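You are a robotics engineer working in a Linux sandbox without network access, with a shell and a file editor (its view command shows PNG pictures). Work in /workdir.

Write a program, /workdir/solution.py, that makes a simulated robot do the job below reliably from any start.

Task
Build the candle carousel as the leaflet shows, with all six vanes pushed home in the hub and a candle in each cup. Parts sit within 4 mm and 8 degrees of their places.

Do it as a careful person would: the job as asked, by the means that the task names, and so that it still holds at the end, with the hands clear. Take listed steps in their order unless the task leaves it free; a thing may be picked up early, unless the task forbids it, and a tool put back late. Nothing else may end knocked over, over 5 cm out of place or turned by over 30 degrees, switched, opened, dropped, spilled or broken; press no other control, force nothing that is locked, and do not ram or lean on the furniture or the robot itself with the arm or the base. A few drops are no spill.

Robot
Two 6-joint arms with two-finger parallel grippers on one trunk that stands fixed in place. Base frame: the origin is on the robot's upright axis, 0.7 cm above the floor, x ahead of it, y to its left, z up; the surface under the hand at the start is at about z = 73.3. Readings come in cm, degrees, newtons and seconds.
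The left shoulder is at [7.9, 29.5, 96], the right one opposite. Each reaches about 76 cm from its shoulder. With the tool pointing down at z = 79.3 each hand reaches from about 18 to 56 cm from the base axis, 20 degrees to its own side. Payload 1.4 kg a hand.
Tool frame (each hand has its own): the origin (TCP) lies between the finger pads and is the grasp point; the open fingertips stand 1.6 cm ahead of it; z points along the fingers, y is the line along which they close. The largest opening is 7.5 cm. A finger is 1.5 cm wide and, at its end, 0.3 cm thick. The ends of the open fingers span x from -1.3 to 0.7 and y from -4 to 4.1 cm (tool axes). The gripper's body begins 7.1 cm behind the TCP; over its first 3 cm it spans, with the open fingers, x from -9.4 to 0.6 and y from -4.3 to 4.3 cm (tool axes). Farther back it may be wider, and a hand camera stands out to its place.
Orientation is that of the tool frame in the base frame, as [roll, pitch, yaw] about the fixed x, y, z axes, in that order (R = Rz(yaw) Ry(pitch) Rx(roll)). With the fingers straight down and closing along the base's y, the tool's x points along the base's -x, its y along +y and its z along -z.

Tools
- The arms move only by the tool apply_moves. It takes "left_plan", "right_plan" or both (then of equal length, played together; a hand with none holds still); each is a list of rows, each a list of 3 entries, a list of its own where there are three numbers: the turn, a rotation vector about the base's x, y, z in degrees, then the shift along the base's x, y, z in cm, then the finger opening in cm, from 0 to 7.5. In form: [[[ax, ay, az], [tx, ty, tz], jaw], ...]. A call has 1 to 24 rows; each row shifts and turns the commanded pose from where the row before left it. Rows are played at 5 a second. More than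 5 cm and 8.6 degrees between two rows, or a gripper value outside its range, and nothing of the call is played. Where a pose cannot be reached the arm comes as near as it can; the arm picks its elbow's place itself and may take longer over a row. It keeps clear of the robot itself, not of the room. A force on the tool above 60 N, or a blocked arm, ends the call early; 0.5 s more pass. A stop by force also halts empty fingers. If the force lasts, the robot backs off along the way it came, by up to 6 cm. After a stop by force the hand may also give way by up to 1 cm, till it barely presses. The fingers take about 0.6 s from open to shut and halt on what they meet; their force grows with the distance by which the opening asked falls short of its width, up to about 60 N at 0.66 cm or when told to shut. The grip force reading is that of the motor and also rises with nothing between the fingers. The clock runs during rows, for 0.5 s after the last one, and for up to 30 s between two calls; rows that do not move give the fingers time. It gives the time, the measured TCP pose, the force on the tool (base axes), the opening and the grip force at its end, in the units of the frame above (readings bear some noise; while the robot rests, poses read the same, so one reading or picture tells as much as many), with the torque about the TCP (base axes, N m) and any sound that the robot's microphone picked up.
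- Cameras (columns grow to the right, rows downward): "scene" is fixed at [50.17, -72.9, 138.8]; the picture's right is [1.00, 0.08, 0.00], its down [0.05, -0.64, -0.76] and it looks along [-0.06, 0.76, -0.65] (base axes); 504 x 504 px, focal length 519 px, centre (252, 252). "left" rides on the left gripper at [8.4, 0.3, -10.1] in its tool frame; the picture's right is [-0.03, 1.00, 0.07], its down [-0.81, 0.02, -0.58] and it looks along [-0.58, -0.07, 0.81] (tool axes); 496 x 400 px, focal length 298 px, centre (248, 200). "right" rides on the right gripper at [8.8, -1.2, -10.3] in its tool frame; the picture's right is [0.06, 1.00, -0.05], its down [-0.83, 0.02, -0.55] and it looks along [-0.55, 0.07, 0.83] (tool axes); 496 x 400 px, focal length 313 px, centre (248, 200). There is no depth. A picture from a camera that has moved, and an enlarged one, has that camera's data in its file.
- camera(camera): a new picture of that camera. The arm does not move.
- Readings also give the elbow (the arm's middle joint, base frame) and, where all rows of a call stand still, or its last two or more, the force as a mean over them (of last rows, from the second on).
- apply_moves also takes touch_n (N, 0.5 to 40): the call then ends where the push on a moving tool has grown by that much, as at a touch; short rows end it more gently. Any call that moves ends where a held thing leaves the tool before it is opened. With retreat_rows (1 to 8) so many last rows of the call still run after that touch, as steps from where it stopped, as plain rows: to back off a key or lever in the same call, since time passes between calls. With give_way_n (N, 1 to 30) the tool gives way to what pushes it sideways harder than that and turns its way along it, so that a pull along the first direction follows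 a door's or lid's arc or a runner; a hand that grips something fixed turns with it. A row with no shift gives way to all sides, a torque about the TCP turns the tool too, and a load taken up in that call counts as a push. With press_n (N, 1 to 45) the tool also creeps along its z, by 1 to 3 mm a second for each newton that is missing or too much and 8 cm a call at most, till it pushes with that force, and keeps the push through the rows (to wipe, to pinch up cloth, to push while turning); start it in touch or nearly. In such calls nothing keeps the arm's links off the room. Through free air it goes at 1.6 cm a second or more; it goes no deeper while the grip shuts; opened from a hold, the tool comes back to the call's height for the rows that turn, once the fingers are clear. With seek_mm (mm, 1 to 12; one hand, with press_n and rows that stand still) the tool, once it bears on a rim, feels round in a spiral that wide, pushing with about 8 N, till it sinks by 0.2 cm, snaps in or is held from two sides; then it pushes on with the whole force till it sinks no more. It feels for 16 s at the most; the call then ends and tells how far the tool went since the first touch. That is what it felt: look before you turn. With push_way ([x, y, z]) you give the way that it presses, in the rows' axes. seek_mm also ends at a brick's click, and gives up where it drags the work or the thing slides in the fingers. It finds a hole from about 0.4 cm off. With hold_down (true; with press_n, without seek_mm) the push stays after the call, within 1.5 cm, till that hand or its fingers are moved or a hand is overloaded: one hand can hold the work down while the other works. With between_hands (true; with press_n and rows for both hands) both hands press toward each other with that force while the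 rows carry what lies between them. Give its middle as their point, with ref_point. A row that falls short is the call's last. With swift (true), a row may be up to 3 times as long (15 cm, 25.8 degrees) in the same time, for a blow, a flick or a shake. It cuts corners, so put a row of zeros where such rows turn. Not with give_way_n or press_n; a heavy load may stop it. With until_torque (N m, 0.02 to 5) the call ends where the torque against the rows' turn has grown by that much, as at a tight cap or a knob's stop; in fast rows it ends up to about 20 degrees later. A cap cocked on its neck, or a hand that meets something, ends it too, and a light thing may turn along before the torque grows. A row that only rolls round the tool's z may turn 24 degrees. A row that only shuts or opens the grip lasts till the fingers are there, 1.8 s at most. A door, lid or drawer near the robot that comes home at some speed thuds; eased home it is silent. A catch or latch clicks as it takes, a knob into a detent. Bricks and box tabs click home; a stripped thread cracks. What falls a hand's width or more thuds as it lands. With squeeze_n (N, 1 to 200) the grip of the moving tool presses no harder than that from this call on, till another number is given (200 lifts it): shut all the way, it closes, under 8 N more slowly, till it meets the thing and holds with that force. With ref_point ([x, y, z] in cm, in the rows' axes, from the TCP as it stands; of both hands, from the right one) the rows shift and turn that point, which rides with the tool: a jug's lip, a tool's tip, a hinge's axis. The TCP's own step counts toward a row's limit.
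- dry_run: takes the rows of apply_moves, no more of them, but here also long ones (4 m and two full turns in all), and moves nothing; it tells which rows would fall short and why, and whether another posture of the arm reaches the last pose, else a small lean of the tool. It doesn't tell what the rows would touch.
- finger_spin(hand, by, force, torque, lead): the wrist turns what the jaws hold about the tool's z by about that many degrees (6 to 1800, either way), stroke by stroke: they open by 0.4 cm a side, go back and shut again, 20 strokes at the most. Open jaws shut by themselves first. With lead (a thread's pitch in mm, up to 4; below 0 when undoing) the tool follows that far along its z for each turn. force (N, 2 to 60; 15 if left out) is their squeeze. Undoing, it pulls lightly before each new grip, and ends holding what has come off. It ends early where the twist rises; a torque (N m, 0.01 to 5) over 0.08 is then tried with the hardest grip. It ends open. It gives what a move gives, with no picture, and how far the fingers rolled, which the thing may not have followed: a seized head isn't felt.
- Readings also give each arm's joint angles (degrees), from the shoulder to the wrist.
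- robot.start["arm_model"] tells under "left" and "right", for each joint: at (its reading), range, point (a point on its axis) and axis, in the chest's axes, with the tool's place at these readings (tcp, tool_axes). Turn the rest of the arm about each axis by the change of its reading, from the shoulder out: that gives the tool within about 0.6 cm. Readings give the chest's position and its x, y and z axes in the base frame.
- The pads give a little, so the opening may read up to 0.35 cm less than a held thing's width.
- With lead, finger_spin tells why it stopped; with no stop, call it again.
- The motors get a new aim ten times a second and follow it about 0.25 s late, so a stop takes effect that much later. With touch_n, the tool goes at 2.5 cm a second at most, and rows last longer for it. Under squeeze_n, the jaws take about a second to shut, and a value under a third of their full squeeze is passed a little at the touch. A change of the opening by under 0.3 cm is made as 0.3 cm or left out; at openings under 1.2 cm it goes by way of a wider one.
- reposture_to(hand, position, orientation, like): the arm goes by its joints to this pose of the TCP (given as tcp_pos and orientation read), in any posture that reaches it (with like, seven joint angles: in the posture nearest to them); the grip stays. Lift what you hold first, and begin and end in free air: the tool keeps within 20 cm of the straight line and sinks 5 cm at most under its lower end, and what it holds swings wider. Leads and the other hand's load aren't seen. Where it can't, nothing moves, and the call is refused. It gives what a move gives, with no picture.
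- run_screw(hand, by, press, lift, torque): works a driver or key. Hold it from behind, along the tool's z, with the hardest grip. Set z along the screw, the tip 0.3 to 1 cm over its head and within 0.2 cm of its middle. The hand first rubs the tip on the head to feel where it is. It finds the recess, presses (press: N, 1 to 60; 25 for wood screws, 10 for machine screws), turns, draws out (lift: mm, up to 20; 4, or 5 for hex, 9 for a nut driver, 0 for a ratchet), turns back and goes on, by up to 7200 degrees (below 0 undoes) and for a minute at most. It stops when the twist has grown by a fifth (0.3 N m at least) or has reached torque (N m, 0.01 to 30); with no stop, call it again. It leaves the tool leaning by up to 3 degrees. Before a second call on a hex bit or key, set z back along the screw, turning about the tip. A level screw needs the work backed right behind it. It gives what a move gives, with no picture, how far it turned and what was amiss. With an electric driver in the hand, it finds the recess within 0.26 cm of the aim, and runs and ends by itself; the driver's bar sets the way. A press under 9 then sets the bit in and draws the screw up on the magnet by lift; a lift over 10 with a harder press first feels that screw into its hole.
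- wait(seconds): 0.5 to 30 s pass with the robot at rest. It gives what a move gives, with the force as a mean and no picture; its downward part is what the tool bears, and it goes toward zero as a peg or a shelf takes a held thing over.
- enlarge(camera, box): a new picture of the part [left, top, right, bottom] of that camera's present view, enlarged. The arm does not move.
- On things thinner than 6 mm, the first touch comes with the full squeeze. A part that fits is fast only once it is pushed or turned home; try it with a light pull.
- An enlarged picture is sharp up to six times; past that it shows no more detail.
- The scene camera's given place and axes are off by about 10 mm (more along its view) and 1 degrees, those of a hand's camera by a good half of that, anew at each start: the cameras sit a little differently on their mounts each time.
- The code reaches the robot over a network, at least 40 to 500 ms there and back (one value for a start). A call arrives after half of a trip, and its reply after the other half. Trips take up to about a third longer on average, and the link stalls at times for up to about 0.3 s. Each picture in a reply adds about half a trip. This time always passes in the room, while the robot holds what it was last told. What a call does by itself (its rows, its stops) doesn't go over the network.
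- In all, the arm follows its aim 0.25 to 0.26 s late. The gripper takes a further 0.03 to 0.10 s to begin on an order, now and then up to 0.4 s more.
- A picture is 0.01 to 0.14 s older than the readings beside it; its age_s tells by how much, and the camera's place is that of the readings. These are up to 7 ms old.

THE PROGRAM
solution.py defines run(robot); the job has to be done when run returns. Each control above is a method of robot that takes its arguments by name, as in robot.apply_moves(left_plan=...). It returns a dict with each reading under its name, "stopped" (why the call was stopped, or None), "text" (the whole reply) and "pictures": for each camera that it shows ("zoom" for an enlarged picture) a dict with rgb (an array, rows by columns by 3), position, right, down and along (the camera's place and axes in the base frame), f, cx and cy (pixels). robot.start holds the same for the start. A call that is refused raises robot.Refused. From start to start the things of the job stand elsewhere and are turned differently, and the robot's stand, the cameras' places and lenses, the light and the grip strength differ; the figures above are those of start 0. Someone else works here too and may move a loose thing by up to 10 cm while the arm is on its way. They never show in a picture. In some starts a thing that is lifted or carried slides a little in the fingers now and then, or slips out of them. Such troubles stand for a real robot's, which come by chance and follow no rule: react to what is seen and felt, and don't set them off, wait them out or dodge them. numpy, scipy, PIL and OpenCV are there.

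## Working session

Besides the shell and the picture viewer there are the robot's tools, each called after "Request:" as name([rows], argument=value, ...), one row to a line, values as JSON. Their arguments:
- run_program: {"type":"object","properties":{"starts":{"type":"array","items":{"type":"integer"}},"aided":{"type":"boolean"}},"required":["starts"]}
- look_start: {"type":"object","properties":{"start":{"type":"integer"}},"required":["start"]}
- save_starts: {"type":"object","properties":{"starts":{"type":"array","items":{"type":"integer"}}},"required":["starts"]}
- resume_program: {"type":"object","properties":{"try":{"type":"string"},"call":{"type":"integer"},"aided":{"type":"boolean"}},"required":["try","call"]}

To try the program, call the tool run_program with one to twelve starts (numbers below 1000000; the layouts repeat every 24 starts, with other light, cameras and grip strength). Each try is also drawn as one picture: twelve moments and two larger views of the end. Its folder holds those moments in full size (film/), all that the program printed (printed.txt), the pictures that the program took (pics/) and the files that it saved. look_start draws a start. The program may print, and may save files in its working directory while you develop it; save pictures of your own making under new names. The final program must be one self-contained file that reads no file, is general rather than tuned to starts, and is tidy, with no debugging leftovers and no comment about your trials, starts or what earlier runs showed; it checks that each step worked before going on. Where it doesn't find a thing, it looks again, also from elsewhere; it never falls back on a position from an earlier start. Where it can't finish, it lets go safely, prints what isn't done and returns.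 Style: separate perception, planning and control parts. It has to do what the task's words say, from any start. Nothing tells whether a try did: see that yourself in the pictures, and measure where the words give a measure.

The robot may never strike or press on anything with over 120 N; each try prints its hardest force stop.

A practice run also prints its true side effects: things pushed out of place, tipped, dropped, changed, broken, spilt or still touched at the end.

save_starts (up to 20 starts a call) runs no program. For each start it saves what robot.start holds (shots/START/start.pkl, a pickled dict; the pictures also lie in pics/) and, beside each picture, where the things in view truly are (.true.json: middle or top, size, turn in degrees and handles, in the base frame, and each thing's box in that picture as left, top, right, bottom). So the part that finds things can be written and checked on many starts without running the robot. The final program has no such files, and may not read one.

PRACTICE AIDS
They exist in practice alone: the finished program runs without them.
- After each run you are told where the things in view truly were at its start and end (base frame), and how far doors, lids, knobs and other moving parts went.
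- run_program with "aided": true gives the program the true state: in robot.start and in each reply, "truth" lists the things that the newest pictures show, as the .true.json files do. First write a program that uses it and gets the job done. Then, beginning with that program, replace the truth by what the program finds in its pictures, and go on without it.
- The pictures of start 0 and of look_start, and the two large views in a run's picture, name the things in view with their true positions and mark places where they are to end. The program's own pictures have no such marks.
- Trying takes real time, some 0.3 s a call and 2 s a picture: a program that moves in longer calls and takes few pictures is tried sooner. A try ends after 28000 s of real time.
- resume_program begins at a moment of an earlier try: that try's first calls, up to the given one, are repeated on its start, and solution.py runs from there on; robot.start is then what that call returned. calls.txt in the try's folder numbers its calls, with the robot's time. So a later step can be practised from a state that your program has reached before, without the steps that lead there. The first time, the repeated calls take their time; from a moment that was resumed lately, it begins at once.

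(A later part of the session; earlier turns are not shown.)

```bash
cd /workdir; cat src/k_job.py
```

```text
PINCH = np.array([-0.2, 0, 0.9])  # about where the fingers bear on what they hold


class Hands:
    """The moves of the two hands, each checked by the cameras."""

    def __init__(self, robot):
        self.world = World(robot.start)
        self.belief = self.world.belief
        self.eyes = Eyes(robot, self.world)
        self.servos = {arm: Servo(robot, self.world, arm) for arm in self.world.arms}

    def go(self, arm, q, opening=None, alone=True):
        """Take a free way to a posture; if the arm works alone, the other one makes way."""
        other, servo = self.world.other(arm), self.servos[arm]

        def route():
            return Space(self.world, arm, max(opening or 0, arm.opening), other.q).route(q)

        if alone:
            self.make_way(arm, q)
        try:
            postures = route()
        except Trouble:
            if not alone:
                raise
            self.park(other)
            postures = route()
        servo.jaw = opening or servo.jaw
        servo.glide(postures)

    def park(self, arm):
        if travel(parked(arm) - arm.q) > 3:
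            self.go(arm, parked(arm), alone=False)

    def make_way(self, arm, q):
        if crowded(self.world, arm, q):
            self.park(self.world.other(arm))

    def aim_camera(self, arm, target, aside, elevation, distance):
        """Bring a hand's camera to a viewpoint, if there is one."""
        q = viewpoint(self.world, arm, target, aside, elevation, distance)
        if q is not None and travel(q - arm.q) > 4:
            self.go(arm, q, None if self.world.held_by(arm) else 7.5, alone=False)
        return q is not None

    def observe(self, arm, part, guides):
        """See with both hands' cameras how a part stands to those that it is to meet."""
        seen = np.array([self.eyes.look(camera, *guides, part, margin=0.7)
                         for camera in (arm.camera, self.world.other(arm).camera)], bool)
        if not (seen[:, -1].any() and seen[:, :-1].any()):
            raise Trouble(f"the {part.kind} or its seat is out of sight")

    def sees(self, arm, part):
        """Whether a hand sees the part that it is to grip; two hands also see each other."""
        other = self.world.other(arm)
        if part.parent is not other.tool:
            return self.eyes.look(arm.camera, part)[0]
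        offered = self.eyes.look(other.camera, part, arm.tool, margin=0.5)
        return any(self.eyes.look(arm.camera, other.tool, part) + offered[1:]) and offered[0]

    def jostled(self, part, amount=1.0):
        """Allow for a held part having slid in the fingers."""
        self.belief.loosen(part, amount * np.array((0.2, 0.03, 0.2, 1, 2, 1)), PINCH)

    def nudged(self, amount=1.0):
        """Allow for the base having slid on the board."""
        self.belief.loosen(self.world.base, amount * np.array((0.2, 0.2, 0, 0, 0, 1)))

    def close_on(self, arm, part, grasp, away=None, alone=False):
        """Come at a part from the direction `away`, or else along the fingers, and grip it."""
        servo, planned = self.servos[arm], part.pose @ grasp.local
        away = -planned[:3, 2] if away is None else away

        def goal(back=0.0):
            return shift(*back * away) @ part.pose @ grasp.local

        def check():
            if not self.sees(arm, part):
                part.astray = True
                raise Trouble(f"the {part.kind} is not where it was")

        self.world.tried.append(planned)
        if alone:
            self.make_way(arm, arm.joints_for(planned))
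        self.go(arm, arm.joints_for(goal(5)), grasp.opening, alone)
        self.belief.loosen(part, (0.3, 0.3, 0.1, 1, 1, 3), apply(part.local, SHAPES[part.kind].middle))
        check()
        if alone and length(gap(planned, goal()) / (1, 1, 1, 12, 12, 12)) > 1.3:
            raise Trouble(f"the {part.kind} has moved")
        servo.straight(goal(2.2 if part.parent.kind == "tool" else 1.5))
        check()
        servo.straight(goal())
        weights = np.diag([6, 6, 6, 0.3, 0.3, 0.3])
        servo.steer(goal(), grasp.pinch, weights)
        check()
        servo.steer(goal(), grasp.pinch, weights)
        self.report("grasping", arm.tool, goal())
        if length(gap(arm.tool.pose, goal())[:3]) > 0.7:
            raise Trouble(f"the fingers do not get to the {part.kind}")
        servo.grip(0, squeeze_n=40 if alone else 200)
        arm.grasp = grasp
        if not self.grips(arm):
            raise Trouble(f"the fingers did not close on the {part.kind}")
        self.belief.attach(part, arm.tool)
        self.belief.loosen(part, (0.1, 0.2, 0.1, 3, 2, 3), grasp.pinch)

    @staticmethod
    def grips(arm):
        return -0.5 < arm.opening - arm.grasp.width < 0.3

    def confirm_held(self, arm, part):
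        if not (self.grips(arm) and self.eyes.look(arm.camera, part)[0]):
            raise Trouble(f"the {part.kind} is not in the hand as it was")

    def back_off(self, arm):
        """Open the fingers a little and draw them back."""
        servo = self.servos[arm]
        if servo.jaw == 0:
            servo.grip(min(max(arm.opening, arm.grasp.width) + 1.6, 7.5))
        for distance in (5, 3, 1.5):
            if arm.room(arm.joints_for(arm.tool.pose @ shift(z=-distance))) > 0:
                servo.straight(arm.tool.pose @ shift(z=-distance), 1.5)
                break

    def let_go(self, arm, part, onto):
        self.belief.attach(part, onto)
        self.belief.loosen(part, (0.15, 0.15, 0.2, 1, 1, 2))
        self.back_off(arm)

    def pick_up(self, arm, part, grasp):
        closing = (part.pose @ grasp.local)[:3, 1]
        self.close_on(arm, part, grasp, unit(Z - closing[2] * closing), alone=True)
        self.servos[arm].straight(shift(z=3.5) @ arm.tool.pose)
        if not (self.grips(arm) and self.eyes.find_in_hand(arm, part)):
            self.confirm_held(arm, part)

    def put_down(self, arm, part):
        tool = plan_rest(self.world, arm, part)
        self.go(arm, arm.joints_for(shift(z=4) @ tool))
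        self.servos[arm].straight(tool)
        self.let_go(arm, part, self.world.board)
        part.astray = True

    def hand_over(self, giver, part, grasps):
        """Pass a part to the other hand, which takes it with one of the given grasps."""
        taker = self.world.other(giver)
        meeting = plan_meeting(self.world, giver, part,
                               replace(giver.grasp, local=inverse(part.local)), grasps)
        if not meeting:
            raise Trouble(f"the hands find no place to pass the {part.kind}")
        self.world.tried.append(giver.tool_at(meeting[0]))
        self.go(giver, meeting[0])
        self.jostled(part, 2)
        self.confirm_held(giver, part)
        self.close_on(taker, part, meeting[1])
        self.back_off(giver)
        self.confirm_held(taker, part)

    def push(self, arm, tool, point, force, shake=1.5, anchor=None):
        """Bear on a pose with a force; the other hand, if at an `anchor`, bears against it."""
        other, partner = self.world.other(arm), None
        if anchor is not None:
            contact = apply(inverse(other.tool.pose) @ arm.tool.pose, point)
            most = min(self.servos[each].strength(at, unit(force + 1e-6))
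                       for each, at in ((arm, point), (other, contact)))
            force = unit(force) * min(length(force), most)
            partner = self.servos[other], self.servos[other].pushing(
                anchor, contact, -force - 0.1 * length(force) * Z, shake / 2)
        self.servos[arm].play(self.servos[arm].pushing(tool, point, force, shake), partner)

    def enter(self, arm, part, mouth, way, guides, twist):
        """Bring the held part's origin to the pose `mouth()` and a little way through it."""
        servo = self.servos[arm]

        def goal(back):
            return shift(*-back * way) @ mouth() @ inverse(part.local)

        def short():
            return (mouth() - part.pose)[:3, 3] @ way

        turning = 0.2 * np.eye(3) + twist * np.outer(way, way)
        for _ in range(4):
            servo.straight(goal(0.8))
            servo.steer(goal(0.7), part.local[:3, 3], np.diag([3, 3, 3, 1, 1, 0.5]))
            for back in (0.25, -0.4):
                self.jostled(part, 0.2)
                self.observe(arm, part, guides)
                arcs = servo.jacobian(part.local[:3, 3])[:3].T
                joint = np.abs(unit(arcs[:3]) @ way).argmax()
                across = np.eye(3) - np.outer(arcs[joint], way) / (arcs[joint] @ way)
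                servo.steer(goal(0), part.local[:3, 3], block_diag(18 * across, turning))
                step = max(short() - back, 0) / (arcs[joint] @ way)
                servo.glide([arm.q + step * np.eye(6)[joint]], 0.4)
                self.report(f"at {back}", part, mouth())
            if short() > -0.25:
                self.push(arm, goal(-0.4), part.local[:3, 3], 1.5 * way)
                self.jostled(part)
                self.nudged()
                self.observe(arm, part, guides)
                self.report("shaken", part, mouth())
            aside = length(np.cross((mouth() - part.pose)[:3, 3], way))
            if short() < -0.25 or (short() < -0.1 and aside < 0.1):
                return
        raise Trouble(f"the {part.kind} does not go in")

    def start_in(self, arm, part, seat, home):
        """Carry a held part to its seat and start it there, turned about as in the pose `home`."""
        world, way = self.world, seat.direction(self.world)

        def place(back=0.0):
            return shift(*-back * way) @ seat.nearest(world, home)

        def on_shaft():
            return pose(place()[:3, :3], world.points(world.of_kind("turntable")[0], SHAFT_TOP * Z))

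        def on_posts():
            a, b = (world.points(post, POST_TOP * Z) for post in world.of_kind("post"))
            askew = wrap(heading(b - a) - heading(place()[:3, 0]), 180)
            return pose(rot(askew * Z) @ place()[:3, :3], (a + b) / 2)

        def approach():
            return shift(*-1.5 * way) @ mouths[0][0]() @ inverse(part.local)

        mouths = [(lambda: place(world.scale * seat.depth), world.of_kind(seat.host),
                   0.3 * (part.kind == "vane"))]
        if part.kind == "bridge":
            mouths = [(on_shaft, world.of_kind("turntable") + world.of_kind("post"), 0.5),
                      (on_posts, world.of_kind("post"), 2)]
        world.tried.append(home @ inverse(part.local))
        self.go(arm, arm.joints_for(approach()), alone=part.kind != "vane")
        if part.kind != "vane":
            other = world.other(arm)
            self.aim_camera(other, np.r_[world.base.pose[:2, 3], home[2, 3]], -35 * other.outward, 30, 42)
        self.jostled(part, 2)
        self.nudged(0.5)
        self.observe(arm, part, mouths[0][1])
        try:
            for mouth, guides, twist in mouths:
                self.enter(arm, part, mouth, way, guides, twist)
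        except Trouble:
            self.servos[arm].straight(shift(*way * (way @ gap(arm.tool.pose, approach())[:3]))
                                      @ arm.tool.pose)
            raise
        seat.part = part

    def press(self, arm, seat, force, anchor):
        """Push a started part toward its home, and return its errors as then seen."""
        world, part = self.world, seat.part
        self.push(arm, seat.nearest(world, part.pose) @ inverse(part.local), part.local[:3, 3],
                  force * seat.direction(world), anchor=anchor)
        self.jostled(part)
        if anchor is None:
            self.nudged()
        else:
            self.jostled(world.held_by(world.other(arm)), 0.5)
        self.belief.loosen(arm.tool, force / 40 * np.array([0.3, 0.3, 0.3, 1, 1, 1]))
        self.observe(arm, part, world.of_kind(seat.host))
        self.report(f"pushed {force} {seat.errors(world, part)}", part, seat.nearest(world, part.pose))
        return seat.errors(world, part)

    def press_home(self, arm, seat, forces, anchor=None):
        """Press with one force after the other, and once more when the part is home. Returns the
        greatest force that was too little."""
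        too_little, arrived = 0, False
        try:
            for force in forces:
                short, aside, askew = self.press(arm, seat, force, anchor)
                if aside > 0.5 or askew > 12 or (arrived and short < 0.2):
                    break
                arrived = short < 0.2
                too_little = too_little if arrived else force
        finally:
            drift = pose() if anchor is None else anchor @ inverse(self.world.other(arm).tool.pose)
            self.push(arm, drift @ arm.tool.pose, PINCH, np.zeros(3), 0, anchor)
        return too_little

    def turn_hub(self, holder, station, seats):
        """Take hold of the hub and turn it until one of the seats faces the station."""
        hub = self.world.of_kind("hub")[0]
        for _ in range(7):
            grasp, angle, seat = plan_stroke(self.world, holder, station, seats)
            self.close_on(holder, hub, grasp)
            self.confirm_held(holder, hub)
            start = hub.pose
            angle += wrap(station.facing - heading(start[:3, 0]) - angle, 60)
            end = pose(rot((heading(start[:3, 0]) + angle) * Z), start[:3, 3])
            self.servos[holder].follow([holder.joints_for(between(start, end, share) @ inverse(hub.local))
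                                        for share in eased(int(abs(angle) / 4) + 2)])
            self.report(f"swung {angle}", hub, end)
            if seat:
                return seat
            self.leave_hub(holder)
        raise Trouble("the hub does not turn round")

    def leave_hub(self, holder):
        """Let go of the hub; the base has gone along with it."""
        world = self.world
        hub, turntable = world.of_kind("hub")[0], world.of_kind("turntable")[0]
        moved = (hub.pose[:3, 3] - world.points(turntable, SHAFT_TOP * Z)) * (1, 1, 0)
        world.base.correct(np.r_[moved @ world.board.pose[:3, :3], 0, 0, 0])
        self.let_go(holder, hub, turntable)
        self.nudged(1.5)

    def report(self, what, part, seat):
        pass


# ----------------------------------------------------------------------------------------
# The job.
# ----------------------------------------------------------------------------------------

class Job(Hands):
    """Builds the carousel seat by seat, and takes stock anew when a step goes wrong."""

    def __init__(self, robot):
        super().__init__(robot)
        self.seats = leaflet()
        self.vane_force = 8

    def wake(self):
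        """Raise and park the arms, and find how the cameras sit on the hands."""
        for arm, servo in self.servos.items():
            raised, views = np.r_[arm.q[0], parked(arm)[1:]], []
            for q, opening in zip(np.linspace(raised, parked(arm), 3), (2, 4.5, 7.5)):
                servo.jaw = opening
                servo.glide([q])
                views.append((self.eyes.snap(arm.camera), arm.opening))
            self.eyes.locate_camera(arm, views)

    def survey(self):
        """Find all parts, and calibrate each arm by views of them from several sides."""
        world = self.world
        self.eyes.review(world.overview)
        for arm, pan in itertools.product(world.arms, (-30, -5, -55)):
            if not world.base:
                self.servos[arm].glide([np.r_[pan * arm.outward, parked(arm)[1:]]])
                self.eyes.review(arm.camera)
                self.servos[arm].glide([parked(arm)])
        if not world.base:
            raise Trouble("the base is not to be seen")
        for arm in world.arms:
            for where in ((0, 50, 48), (30, 60, 38), (-30, 60, 38), (0, 65, 28)):
                if self.aim_camera(arm, world.middle(world.base), *where):
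                    self.eyes.review(arm.camera, seek=False)
            self.aim_camera(arm, world.middle(world.base), -35 * arm.outward, 30, 42)
        self.search(world.middle(world.base))

    def search(self, near):
        """Look for missing parts, beginning at a point and going on all over the work area."""
        world = self.world
        spots = block((29, 52), (-42, -18, 6, 28, 48), (world.board.pose[2, 3],))
        spots = [np.r_[near[:2], spots[0, 2]], *spots[np.argsort(length(spots - near))]]
        for count, spot in enumerate(spots):
            if count % 4 == 0 and self.eyes.missing():
                self.eyes.review(world.overview)
            if not self.eyes.missing():
                return
            arm = world.arms[int(spot[1] < world.base.pose[1, 3])]
            self.park(world.other(arm))
            if self.aim_camera(arm, spot, 0, 65, 36):
                self.eyes.review(arm.camera)

    def fetch(self, seat):
        """Get a part for the seat into a hand that can seat it, and return that hand's arm."""
        world = self.world
        for _ in range(2):
            held = [part for part in map(world.held_by, world.arms) if part]
            try:
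                plan = plan_fetch(world, [part for part in held if part.kind == seat.kind] if held
                                  else [seat.part] if seat.part else world.loose(seat.kind), seat)
            except Trouble:
                self.empty_hands()
                raise
            if plan.part is seat.part:
                self.close_on(plan.arm, plan.part, plan.grasp, alone=True)
            elif not held:
                self.pick_up(plan.arm, plan.part, plan.grasp)
            if plan.relay:
                self.hand_over(plan.arm, plan.part, plan.relay)
                return world.other(plan.arm)
            if not plan.staged:
                return plan.arm
            self.put_down(plan.arm, plan.part)
        raise Trouble(f"no hand can take a {seat.kind} to its seat")

    def fit_from_above(self, seat):
        world = self.world
        arm = self.fetch(seat)
        part = world.held_by(arm)
        if not seat.part:
            self.eyes.find_base(world.overview)
            cost, home = plan_home(world, arm, part, replace(arm.grasp, local=inverse(part.local)), seat)
            if not np.isfinite(cost):
                raise Trouble(f"the {part.kind} can't be seated as it is held")
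            self.start_in(arm, part, seat, home)
        self.press_home(arm, seat, (2, 5, 9, 14, 20, 28))
        self.let_go(arm, part, world.of_kind(seat.host)[0])
        self.nudged(0.5)
        self.verify(arm, seat)

    def fit_vane(self, seat):
        world = self.world
        if seat.part:
            arm, seats = world.arms[0], [seat]
            blade = next(HOLDS["vane"][0].grasps("vane", world.scale))
            grasp = replace(blade, local=blade.local[0])
        else:
            arm, seats = self.fetch(seat), [each for each in self.seats if not each.part]
            grasp = replace(arm.grasp, local=inverse(world.held_by(arm).local))
        holder = world.other(arm)
        self.eyes.find_base(world.overview)
        station = plan_station(world, arm, grasp)[1]
        if not station:
            raise Trouble("the hands can't meet at the hub")
        self.go(arm, arm.joints_for(station.standby))
        seat = self.turn_hub(holder, station, seats)
        if seat.part:
            turned = length(rotvec(inverse(station.standby) @ seat.part.pose @ blade.local))
            self.close_on(arm, seat.part, replace(blade, local=blade.local[turned.argmin()]))
        else:
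            self.start_in(arm, world.held_by(arm), seat, world.held_by(arm).pose)
        forces = range(max(self.vane_force - 6, 8), 51, 6)
        self.vane_force = self.press_home(arm, seat, forces, holder.tool.pose)
        self.let_go(arm, seat.part, world.of_kind("hub")[0])
        self.leave_hub(holder)
        self.verify(arm, seat)

    def verify(self, arm, seat):
        self.observe(arm, seat.part, self.world.of_kind(seat.host))
        self.report(f"released {seat.errors(self.world, seat.part)}", seat.part, seat.nearest(self.world, seat.part.pose))
        seat.done = seat.holds(self.world, seat.part)
        if not seat.done:
            raise Trouble(f"the {seat.kind} is not home")

    def empty_hands(self):
        for arm in self.world.arms:
            if self.world.held_by(arm):
                self.put_down(arm, self.world.held_by(arm))

    def next_seat(self):
        """The first seat still to be done; of one kind, those with a started part come first."""
        waiting = [seat for seat in self.seats if not seat.done]
        return min(waiting, key=lambda seat: (seat.kind != waiting[0].kind, not seat.part), default=None)

    def trace(self, arm, part):
        """See where a part is that has left a hand, be it in a seat."""
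        world = self.world
        seats = [seat for seat in self.seats if seat.kind == part.kind and seat.part in (None, part)
                 and length(seat.errors(world, part)[:2]) < 7]
        self.belief.attach(part, world.board)
        places = [part.pose] + [seat.nearest(world, part.pose) for seat in seats]
        part.astray = not self.eyes.regain(self.eyes.snap(arm.camera), arm.camera, part, places)
        for seat in seats:
            seat.part = part if not part.astray and seat.engages(world, part) else None
            if seat.part:
                self.belief.attach(part, world.of_kind(seat.host)[0])
                seat.done = seat.holds(world, part)

    def free_hands(self):
        """Let go of all but a part that is being carried and is surely still held."""
        world = self.world
        for arm in sorted(world.arms, key=lambda arm: arm.grasp is not None and arm.grasp.hold is STEADYING):
            part = world.held_by(arm)
            if not part:
                if self.servos[arm].jaw == 0 or Space(world, arm, arm.opening, None).clearance(
                        arm.q[None])[0, 0] < 1.5:
                    self.back_off(arm)
            elif arm.grasp.hold is STEADYING:
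                self.leave_hub(arm)
            elif any(part is seat.part for seat in self.seats) or not self.grips(arm):
                self.let_go(arm, part, world.board)
                self.trace(arm, part)
            else:
                part.astray = not self.eyes.find_in_hand(arm, part)
        for arm in world.arms:
            if world.held_by(arm) and world.held_by(arm).astray:
                self.put_down(arm, world.held_by(arm))
        for seat in self.seats:
            if seat.part and not seat.done:
                self.trace(min(world.arms, key=lambda arm: length(gap(arm.tool.pose, seat.part.pose)[:3])),
                           seat.part)

    def take_stock(self, thorough):
        """Find again what has moved or got lost."""
        world = self.world
        self.free_hands()
        near = world.middle(world.base)
        for part in world.loose():
            if part.astray:
                near = world.middle(part)
                world.forget(part)
        hub_astray = any(part.astray for part in world.of_kind("hub"))
        if not self.eyes.find_base(world.overview) or thorough or hub_astray:
            self.inspect()
        for part in world.parts:
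            part.astray = False
        self.search(near)

    def inspect(self):
        """Look the carousel over from both sides, and note which parts aren't home after all."""
        world, seats, sightings = self.world, [seat for seat in self.seats if seat.done], []
        self.nudged()
        for seat in seats:
            self.belief.loosen(seat.part, (0.1, 0.1, 0.15, 1, 1, 1))
        for arm in world.arms:
            if not world.held_by(arm) and self.aim_camera(arm, world.points(world.base, 10 * Z),
                                                          -25 * arm.outward, 35, 40):
                self.eyes.find_base(arm.camera)
                view = self.eyes.snap(arm.camera, world.points(world.base, block((-9, 9), (-9, 9), (0, 21))))
                self.eyes.find_turns(view, arm.camera)
                sightings.append([self.eyes.match(view, arm.camera, seat.part) for seat in seats])
        for seat, seen in zip(seats, zip(*sightings)):
            self.report(f"inspected {seen} {seat.errors(world, seat.part)}", seat.part, seat.part.pose)
            seat.done = seat.holds(world, seat.part)
        for seat, seen in zip(seats, zip(*sightings)):
            if seen.count(False) == 2 and seat.part in world.parts:
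                world.forget(seat.part)
            if seat.part not in world.parts:
                seat.part, seat.done = None, False

    def step(self):
        """Do the next thing that is to be done; False if all is done and has been checked."""
        seat = self.next_seat()
        if seat is None:
            self.inspect()
            return self.next_seat() is not None
        (self.fit_vane if seat.kind == "vane" else self.fit_from_above)(seat)
        self.world.tried.clear()
        return True

    def build(self):
        setbacks = 0
        for _ in range(4 * len(self.seats)):
            try:
                if setbacks:
                    self.take_stock(thorough=setbacks % 3 == 0)
                if not self.step():
                    return
                setbacks = 0
            except Trouble as trouble:
                setbacks += 1
                print(f"Setback: {trouble}.")
                if setbacks > 7:
                    return

    def withdraw(self):
        """Let go of everything and take the hands well clear."""
        for action in (self.free_hands, self.empty_hands,
                       *(partial(self.park, arm) for arm in self.world.arms * 2)):
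            with suppress(Trouble):
                action()


def run(robot):
    job = Job(robot)
    try:
        job.wake()
        job.survey()
    except Trouble as trouble:
        print(f"Setback: {trouble}.")
    if job.world.base:
        job.build()
        job.withdraw()
    undone = [seat.kind for seat in job.seats if not seat.done]
    print("Not in place: " + ", ".join(undone) + "." if undone else "The carousel is built.")
```

```bash
cd /workdir; cat src/e_fit.py src/f_belief.py src/g_world.py
```

```text
@dataclass
class Fit:
    """Where a shape lies before a camera, and how well the picture bears that out."""
    relative: np.ndarray
    information: np.ndarray
    pull: np.ndarray
    quality: float
    wholeness: float
    support: int
    surprise: float

    @property
    def merit(self):
        return self.quality * min(1.0, 0.8 + self.support / 300) - 0.004 * self.surprise

    @property
    def credit(self):
        """A stricter merit, for fits that come out of a wide search."""
        return min(self.merit, self.wholeness)


def all_round(scores, normals):
    """A mean of scores along an outline that is high only if it is so on every side."""
    weights = np.maximum(level(np.arange(0, 360, 60))[:, :2] @ normals.T, 0)**4 + 0.01
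    return np.prod((weights / weights.sum(1, keepdims=True)) @ scores, 0)**(1 / 6)


class Matcher:
    """Aligns a shape's outline with the edges of a view.

    The seven unknowns are a nudge of the pose, in camera axes, and the change of size.
    `hidden` tells which points, in camera coordinates, other things cover."""

    def __init__(self, view, shape, relative, scale, spread, hidden=None):
        self.view, self.shape, self.hidden = view, shape, hidden
        self.relative, self.scale = relative, scale
        self.spread = spread + 1e-8 * np.eye(7)
        self.stiffness = np.linalg.inv(self.spread)

    def visible(self, change, most):
        """The part of the shape's outline that the view should show."""
        relative, scale = nudge(self.relative, change[:6]), self.scale + change[6]
        outline = self.shape.outline(inverse(relative)[:3, 3] / scale)
        points = apply(relative, scale * outline[0])
        keep = np.flatnonzero(self.view.shows(self.view.pixels(points)) & (points[:, 2] > 2))
        keep = keep[::len(keep) // (2 * most) + 1]
        if self.hidden and len(keep):
            keep = keep[~self.hidden(points[keep])]
        return [column[keep[::len(keep) // most + 1]] for column in outline]

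    def trace(self, change, outline):
        """Outline pixels, their normals, paints, depths and slopes against the unknowns."""
        relative, scale = nudge(self.relative, change[:6]), self.scale + change[6]
        arms, along, outward = (column @ relative[:3, :3].T for column in outline[:3])
        points = scale * arms + relative[:3, 3]
        pixels = self.view.pixels(points)
        normals = unit(self.view.pixels(points + 0.01 * along) - pixels)[:, ::-1] * (1, -1)
        normals[np.sum(normals * (self.view.pixels(points + 0.01 * outward) - pixels), 1) < 0] *= -1
        depth = points[:, 2:]
        slope = np.c_[normals, -np.sum(normals * points[:, :2] / depth, 1)] * self.view.f / depth
        slopes = np.c_[slope, np.radians(np.cross(scale * arms, slope)), np.sum(slope * arms, 1)]
        return pixels, normals, outline[3] * outward.any(1), depth[:, 0], slopes

    def slides(self, change, count):
        """Starting values that slide the whole outline onto strong edges."""
        pixels, normals, paint, depth, _ = self.trace(change, self.visible(change, 120))
        if len(pixels) < 12:
            return []
        f, relative = self.view.f, nudge(self.relative, change[:6])
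        ray = self.view.rays(pixels).mean(0)
        slope = np.c_[np.eye(2), -ray[:2]] * f / depth.mean()
        arm = ray * depth.mean() - relative[:3, 3]
        slopes = np.c_[slope, np.radians(np.cross(arm, slope)), slope @ arm / self.scale]
        spread = slopes @ self.spread @ slopes.T + np.eye(2)
        reach = np.minimum(3.5 * np.sqrt(np.diag(spread)), 130)
        if reach.max() < 6:
            return [change]
        step = max(1.5, reach.max() / 40)
        grid = np.stack(np.meshgrid(*(np.arange(-r, r, step) for r in reach)), -1)
        shifts = grid.reshape(-1, 2)
        score = self.view.likeness(pixels[:, None] + shifts, normals[:, None], paint[:, None])
        score = cv2.GaussianBlur(score.mean(0).reshape(grid.shape[:2]), (0, 0), 1.0)
        peak = (score == cv2.dilate(score, np.ones((5, 5)))).ravel()
        weighted = shifts @ np.linalg.inv(spread)
        score = score.ravel() * peak * np.exp(-0.02 * np.sum(weighted * shifts, 1))
        best = [i for i in np.argsort(-score)[:count] if score[i] > 0.6 * score.max()]
        return [change + self.spread @ slopes.T @ weighted[i] for i in best] + [change]

    def refine(self, change, blurs):
        outline = self.visible(change, 150)
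        for blur in (*blurs, 2, 1.3):
            if blur == 2:
                outline = self.visible(change, 400)
            pixels, normals, paint, depth, slopes = self.trace(change, outline)
            if len(pixels) < 12:
                return None
            offsets, strength = self.view.edges_near(pixels, normals, paint, int(2.5 * blur) + 2)
            noise = np.maximum(0.4 * blur, 0.012 * self.view.f / depth)
            trust = min(1.0, 80 / len(pixels)) / noise**2
            # Blur makes a whole outline look a little swollen or shrunk; that is allowed for.
            swelling = (paint != PLAIN) * (0.4 + 0.008 * self.view.f / depth)
            expected = np.zeros((len(pixels), 1))
            for width in (blur, blur, 0.8 * blur, 0.7 * blur):
                pull = strength * np.exp(-0.5 * ((offsets - expected) / width)**2)
                chosen, weights = offsets[np.arange(len(pixels)), pull.argmax(1)], pull.max(1) * trust
                swollen = weights * swelling / (1 + weights @ swelling**2)
                weighted = slopes.T * weights - np.outer(slopes.T @ (weights * swelling), swollen)
                information = weighted @ slopes
                step = np.linalg.solve(information + self.stiffness,
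                                       weighted @ chosen - self.stiffness @ change)
                expected = (slopes @ step + swelling * (swollen @ (chosen - slopes @ step)))[:, None]
            change = change + step
        near = np.abs(offsets - expected) < np.maximum(1.2, 3 * noise)[:, None]
        found = np.minimum((strength * near).max(1) / 0.35, 1)
        return Fit(nudge(self.relative, change[:6]), information,
                   (information + self.stiffness) @ change, found.mean(), all_round(found, normals),
                   len(pixels), change @ self.stiffness @ change)

    def best(self, good=0.8):
        """The best fit, or None if too little is in view."""
        fits = []
        for change in self.slides(np.zeros(7), 3):
            for blurs in ((3,), (14, 8, 5, 3)):
                if max((fit.merit for fit in fits), default=0) < good:
                    fits += filter(None, [self.refine(change, blurs)])
        return max(fits, key=lambda fit: fit.merit, default=None)

    def scores(self, shifts):
        """How well the outline matches the picture after each of many shifts in space."""
        outline = self.visible(np.zeros(7), 60)
        if len(outline[0]) < 12:
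            return np.zeros(len(shifts))
        _, normals, paint, _, _ = self.trace(np.zeros(7), outline)
        points = np.float32(apply(self.relative, self.scale * outline[0]))[:, None]
        return np.concatenate([
            all_round(self.view.likeness(self.view.pixels(points + some), normals[:, None],
                                         paint[:, None]), normals)
            for some in np.array_split(np.float32(shifts), len(shifts) // 5000 + 1)])


class Frame:
    """A camera, a tool or a part, placed in its parent's frame."""

    def __init__(self, kind, parent, local):
        self.kind, self.parent, self.local = kind, parent, local
        self.slot = None
        self.astray = False

    @property
    def pose(self):
        return self.parent.pose @ self.local if self.parent else self.local

    def slopes(self):
        """The nudge of the local pose for each of this frame's unknowns."""
        return np.eye(6)

    def correct(self, step):
        self.local = nudge(self.local, step)


class Linkage(Frame):
    """An arm's end; its unknowns are the offsets of the joints' readings."""

    def __init__(self, parent, kinematics, q):
        super().__init__("linkage", parent, kinematics.forward(q))
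        self.kinematics, self.q, self.offsets = kinematics, q, np.zeros(6)

    def slopes(self):
        return self.kinematics.jacobian(self.q + self.offsets)

    def correct(self, step):
        self.offsets = self.offsets + step
        self.local = self.kinematics.forward(self.q + self.offsets)


class Belief:
    """A Kalman filter over the kit's size and the poses of all frames."""

    def __init__(self):
        self.scale = 1.0
        self.spread = np.array([[0.03**2]])
        self.frames = []

    def add(self, frame, doubt):
        frame.slot = slice(len(self.spread), len(self.spread) + 6)
        self.spread = np.pad(self.spread, (0, 6))
        self.frames.append(frame)
        self.loosen(frame, doubt)
        return frame

    def remove(self, frame):
        self.spread = np.delete(np.delete(self.spread, frame.slot, 0), frame.slot, 1)
        self.frames.remove(frame)
        for i, each in enumerate(self.frames):
            each.slot = slice(1 + 6 * i, 7 + 6 * i)

    def loosen(self, frame, doubt, about=None):
        """Add doubt in the parent's axes, for shifts and for turns about a point of the parent."""
        root = carry(np.zeros(3) if about is None else frame.local[:3, 3] - about) * doubt
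        self.spread[frame.slot, frame.slot] += root @ root.T

    def fade(self, frame, local, doubt, keep=0.0):
        """Draw a frame toward the given local pose, keeping a share of what was known."""
        frame.local = between(local, frame.local, keep)
        self.spread[frame.slot] *= keep
        self.spread[:, frame.slot] *= keep
        self.loosen(frame, np.sqrt(1 - keep**2) * np.array(doubt))

    def slopes(self, frame, seen_from):
        """Slopes, against all unknowns, of a frame's nudge in another's axes and of the size."""
        slopes = np.zeros((7, len(self.spread)))
        slopes[6, 0] = frame.kind != "tool"
        point, axes = frame.pose[:3, 3], seen_from.pose[:3, :3]
        for link, sign in ((frame, 1), (seen_from, -1)):
            while link:
                outer = link.parent.pose[:3, :3] if link.parent else np.eye(3)
                restate = carry((point - link.pose[:3, 3]) @ outer, axes.T @ outer)
                slopes[:6, link.slot] += sign * restate @ link.slopes()
                link = link.parent
        return slopes

    def relation(self, frame, seen_from):
        """A frame's pose in another frame, and the spread of that pose and of its size."""
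        slopes = self.slopes(frame, seen_from)
        return inverse(seen_from.pose) @ frame.pose, slopes @ self.spread @ slopes.T

    def attach(self, frame, parent):
        """From now on the frame moves with the new parent."""
        change = np.eye(len(self.spread))
        change[frame.slot] = self.slopes(frame, parent)[:6]
        self.spread = change @ self.spread @ change.T
        frame.local, frame.parent = inverse(parent.pose) @ frame.pose, parent

    def absorb(self, frame, camera, fit, noise):
        """Take in a fit; `noise` is the spread of the errors that the fit itself can't see."""
        slopes = self.slopes(frame, camera)
        shared = self.spread @ slopes.T
        gain = shared @ np.linalg.inv(np.eye(7) + fit.information @ (slopes @ shared + noise))
        step = gain @ fit.pull
        spread = self.spread - gain @ fit.information @ shared.T
        self.spread = (spread + spread.T) / 2
        self.scale += step[0]
        for each in self.frames:
            each.correct(step[each.slot])


class Arm:
    """What is known of one arm: its readings, its frames and the room that it takes up."""

    SIGNS = {"left": (-1, 1, 1, 1, 1, -1), "right": (1, 1, 1, 1, -1, 1)}
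    PLAY = np.array([0.15, 0.09, 0.03, 0, 0, 0])
    STIFFNESS = np.array([8000, 8000, 8000, 1000, 1000, 700]) * np.radians(1)**2
    SAG = (0.1, 0.1, 0.1, 0.25, 0.25, 0.25)

    def __init__(self, side, start, belief):
        self.side, self.belief = side, belief
        self.kinematics = Kinematics(start["arm_model"][side], np.array(start["chest position"]))
        self.q, self.opening = self._joints(start), start[f"{side}_grip_width"]
        self.outward = np.sign(self.kinematics.shoulder[1])
        self.flex = np.zeros(6)
        self.grasp = None
        stand = belief.add(Frame("stand", None, pose()), (0.7, 0.7, 0.7, 0.2, 0.2, 0))
        self.linkage = belief.add(Linkage(stand, self.kinematics, self.q), (1, 2, 2, 3, 2, 3))
        self.tool = belief.add(Frame("tool", self.linkage, pose()), self.SAG)
        told = Rotation.from_euler("xyz", start[f"{side}_orientation"], degrees=True).as_matrix()
        mount = inverse(pose(told, start[f"{side}_tcp_pos"])) @ camera_pose(start["pictures"][side])
        self.camera = belief.add(Frame(side, self.tool, mount), (0.7, 0.7, 0.7, 0.5, 0.5, 0.5))

    def _joints(self, reply):
        angles = np.array(reply[f"{self.side}_joint angles"])[[0, 1, 3, 4, 5, 6]]
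        return (angles - (0, 0, 0, 0, 90, 0)) * self.SIGNS[self.side]

    def read(self, reply):
        q = self._joints(reply)
        self.belief.fade(self.tool, pose(), self.SAG, np.exp(-0.03 - length(q - self.q) / 50))
        self.q, self.opening = q, reply[f"{self.side}_grip_width"]
        self.linkage.q = np.clip(self.linkage.q, q - self.flex - self.PLAY, q - self.flex + self.PLAY)
        self.linkage.correct(0)

    def tool_at(self, q):
        """Where the tool truly is at the given readings."""
        link = self.linkage
        return link.parent.pose @ self.kinematics.forward(q + link.offsets) @ self.tool.local

    def joints_for(self, tool):
        """The readings at which the tool truly has the given pose."""
        link = self.linkage
        ideal = inverse(link.parent.pose) @ tool @ inverse(self.tool.local)
        return self.kinematics.solve(ideal) - link.offsets

    def room(self, q):
        """Degrees left before a joint's limit or the stretched elbow."""
        room = self.kinematics.room(q)
        return np.minimum(room.min(-1), (room[..., 2] - 8) / 2)

    def awkwardness(self, q):
        """A cost for each posture, infinite where it is out of reach."""
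        room = self.room(q)
        cost = (np.maximum(14 - room, 0) / 7)**2 + (q[..., 4] / 70)**2 + (q[..., 5] / 150)**2
        return np.where(room > 3, cost, np.inf)

    def bearing(self, point):
        return heading(point - self.kinematics.shoulder)

    def hand(self, opening):
        """Balls (centre and radius) that stand for the gripper and its camera."""
        eye = self.camera.local[:3, 3]
        stalk = [(*at, 1.0) for at in spaced((0, 0, -11), eye, 2)]
        return np.vstack([hand_balls(round(opening, 1)), (*eye + (0.6, 0, -0.8), 1.8), *stalk])

    def balls(self, q, opening):
        """Centres and radii of balls that stand for the whole arm."""
        hand = self.hand(opening)
        joints = self.kinematics.chain(q + self.linkage.offsets)[:4]
        links = [a + (b - a) * share for a, b, count in zip(joints, joints[1:], (7, 7, 3))
                 for share in np.arange(count) / count]
        centres = [apply(self.tool_at(q), hand[:, :3]),
                   apply(self.linkage.parent.pose, np.stack(links, -2))]
        return np.concatenate(centres, -2), np.r_[hand[:, 3], np.full(len(links), 4.5)]

    def guard(self, q):
        """Centres and radii of the zones that the robot itself keeps free of the other arm."""
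        _, elbow, pitch, wrist, tool = self.kinematics.chain(q)
        motor = wrist + 6.5 * np.cross(unit(wrist - pitch), level(q[..., 0] + 90))
        hand = apply(tool, [self.camera.local[:3, 3], (-4.4, 0, -10)])
        links = np.stack([elbow, (elbow + pitch) / 2, pitch, wrist, motor], -2)
        return np.concatenate([links, hand], -2), np.array([7, 7, 7.8, 5, 4.5, 2.5, 4.5])


def deflection(arm, q, point, force):
    """How far each joint must be led, in degrees, for a point of the tool to exert a force."""
    return arm.kinematics.jacobian(q + arm.linkage.offsets, point)[:3].T @ force / arm.STIFFNESS


def spacing(centres, radii, other_centres, other_radii):
    """The least gap between two sets of balls."""
    distances = length(centres[..., :, None, :] - other_centres[..., None, :, :])
    return (distances - radii[:, None] - other_radii).min((-2, -1))


class World:
    """The arms, the fixed camera, the board and the parts whose places are known."""

    def __init__(self, start):
        self.belief = Belief()
        self.arms = [Arm(side, start, self.belief) for side in ("left", "right")]
        self.overview = self.belief.add(
            Frame("scene", None, camera_pose(start["pictures"]["scene"])), (1.3, 1.3, 1.8, 1, 1, 1))
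        self.board = self.base = None
        self.parts = []
        self.tried = []

    @property
    def scale(self):
        return self.belief.scale

    def other(self, arm):
        return self.arms[arm is self.arms[0]]

    def of_kind(self, kind):
        return [part for part in self.parts if part.kind == kind]

    def loose(self, kind=None):
        """The parts that lie about."""
        return [part for part in self.parts
                if part.parent is self.board and part is not self.base and kind in (None, part.kind)]

    def forget(self, part):
        for child in [other for other in self.parts if other.parent is part]:
            self.forget(child)
        self.parts.remove(part)
        self.belief.remove(part)

    def held_by(self, arm):
        return next((part for part in self.parts if part.parent is arm.tool), None)

    def model(self, frame):
        """The shape of a part or a tool, and its size."""
        for arm in self.arms:
            if frame is arm.tool:
                return hand_shape(round(arm.opening, 1)), 1.0
        return SHAPES[frame.kind], self.scale

    def points(self, frame, points):
        """Points of the unit-sized model, in the room."""
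        return apply(frame.pose, self.model(frame)[1] * np.asarray(points))

    def middle(self, part):
        return self.points(part, SHAPES[part.kind].middle)
```

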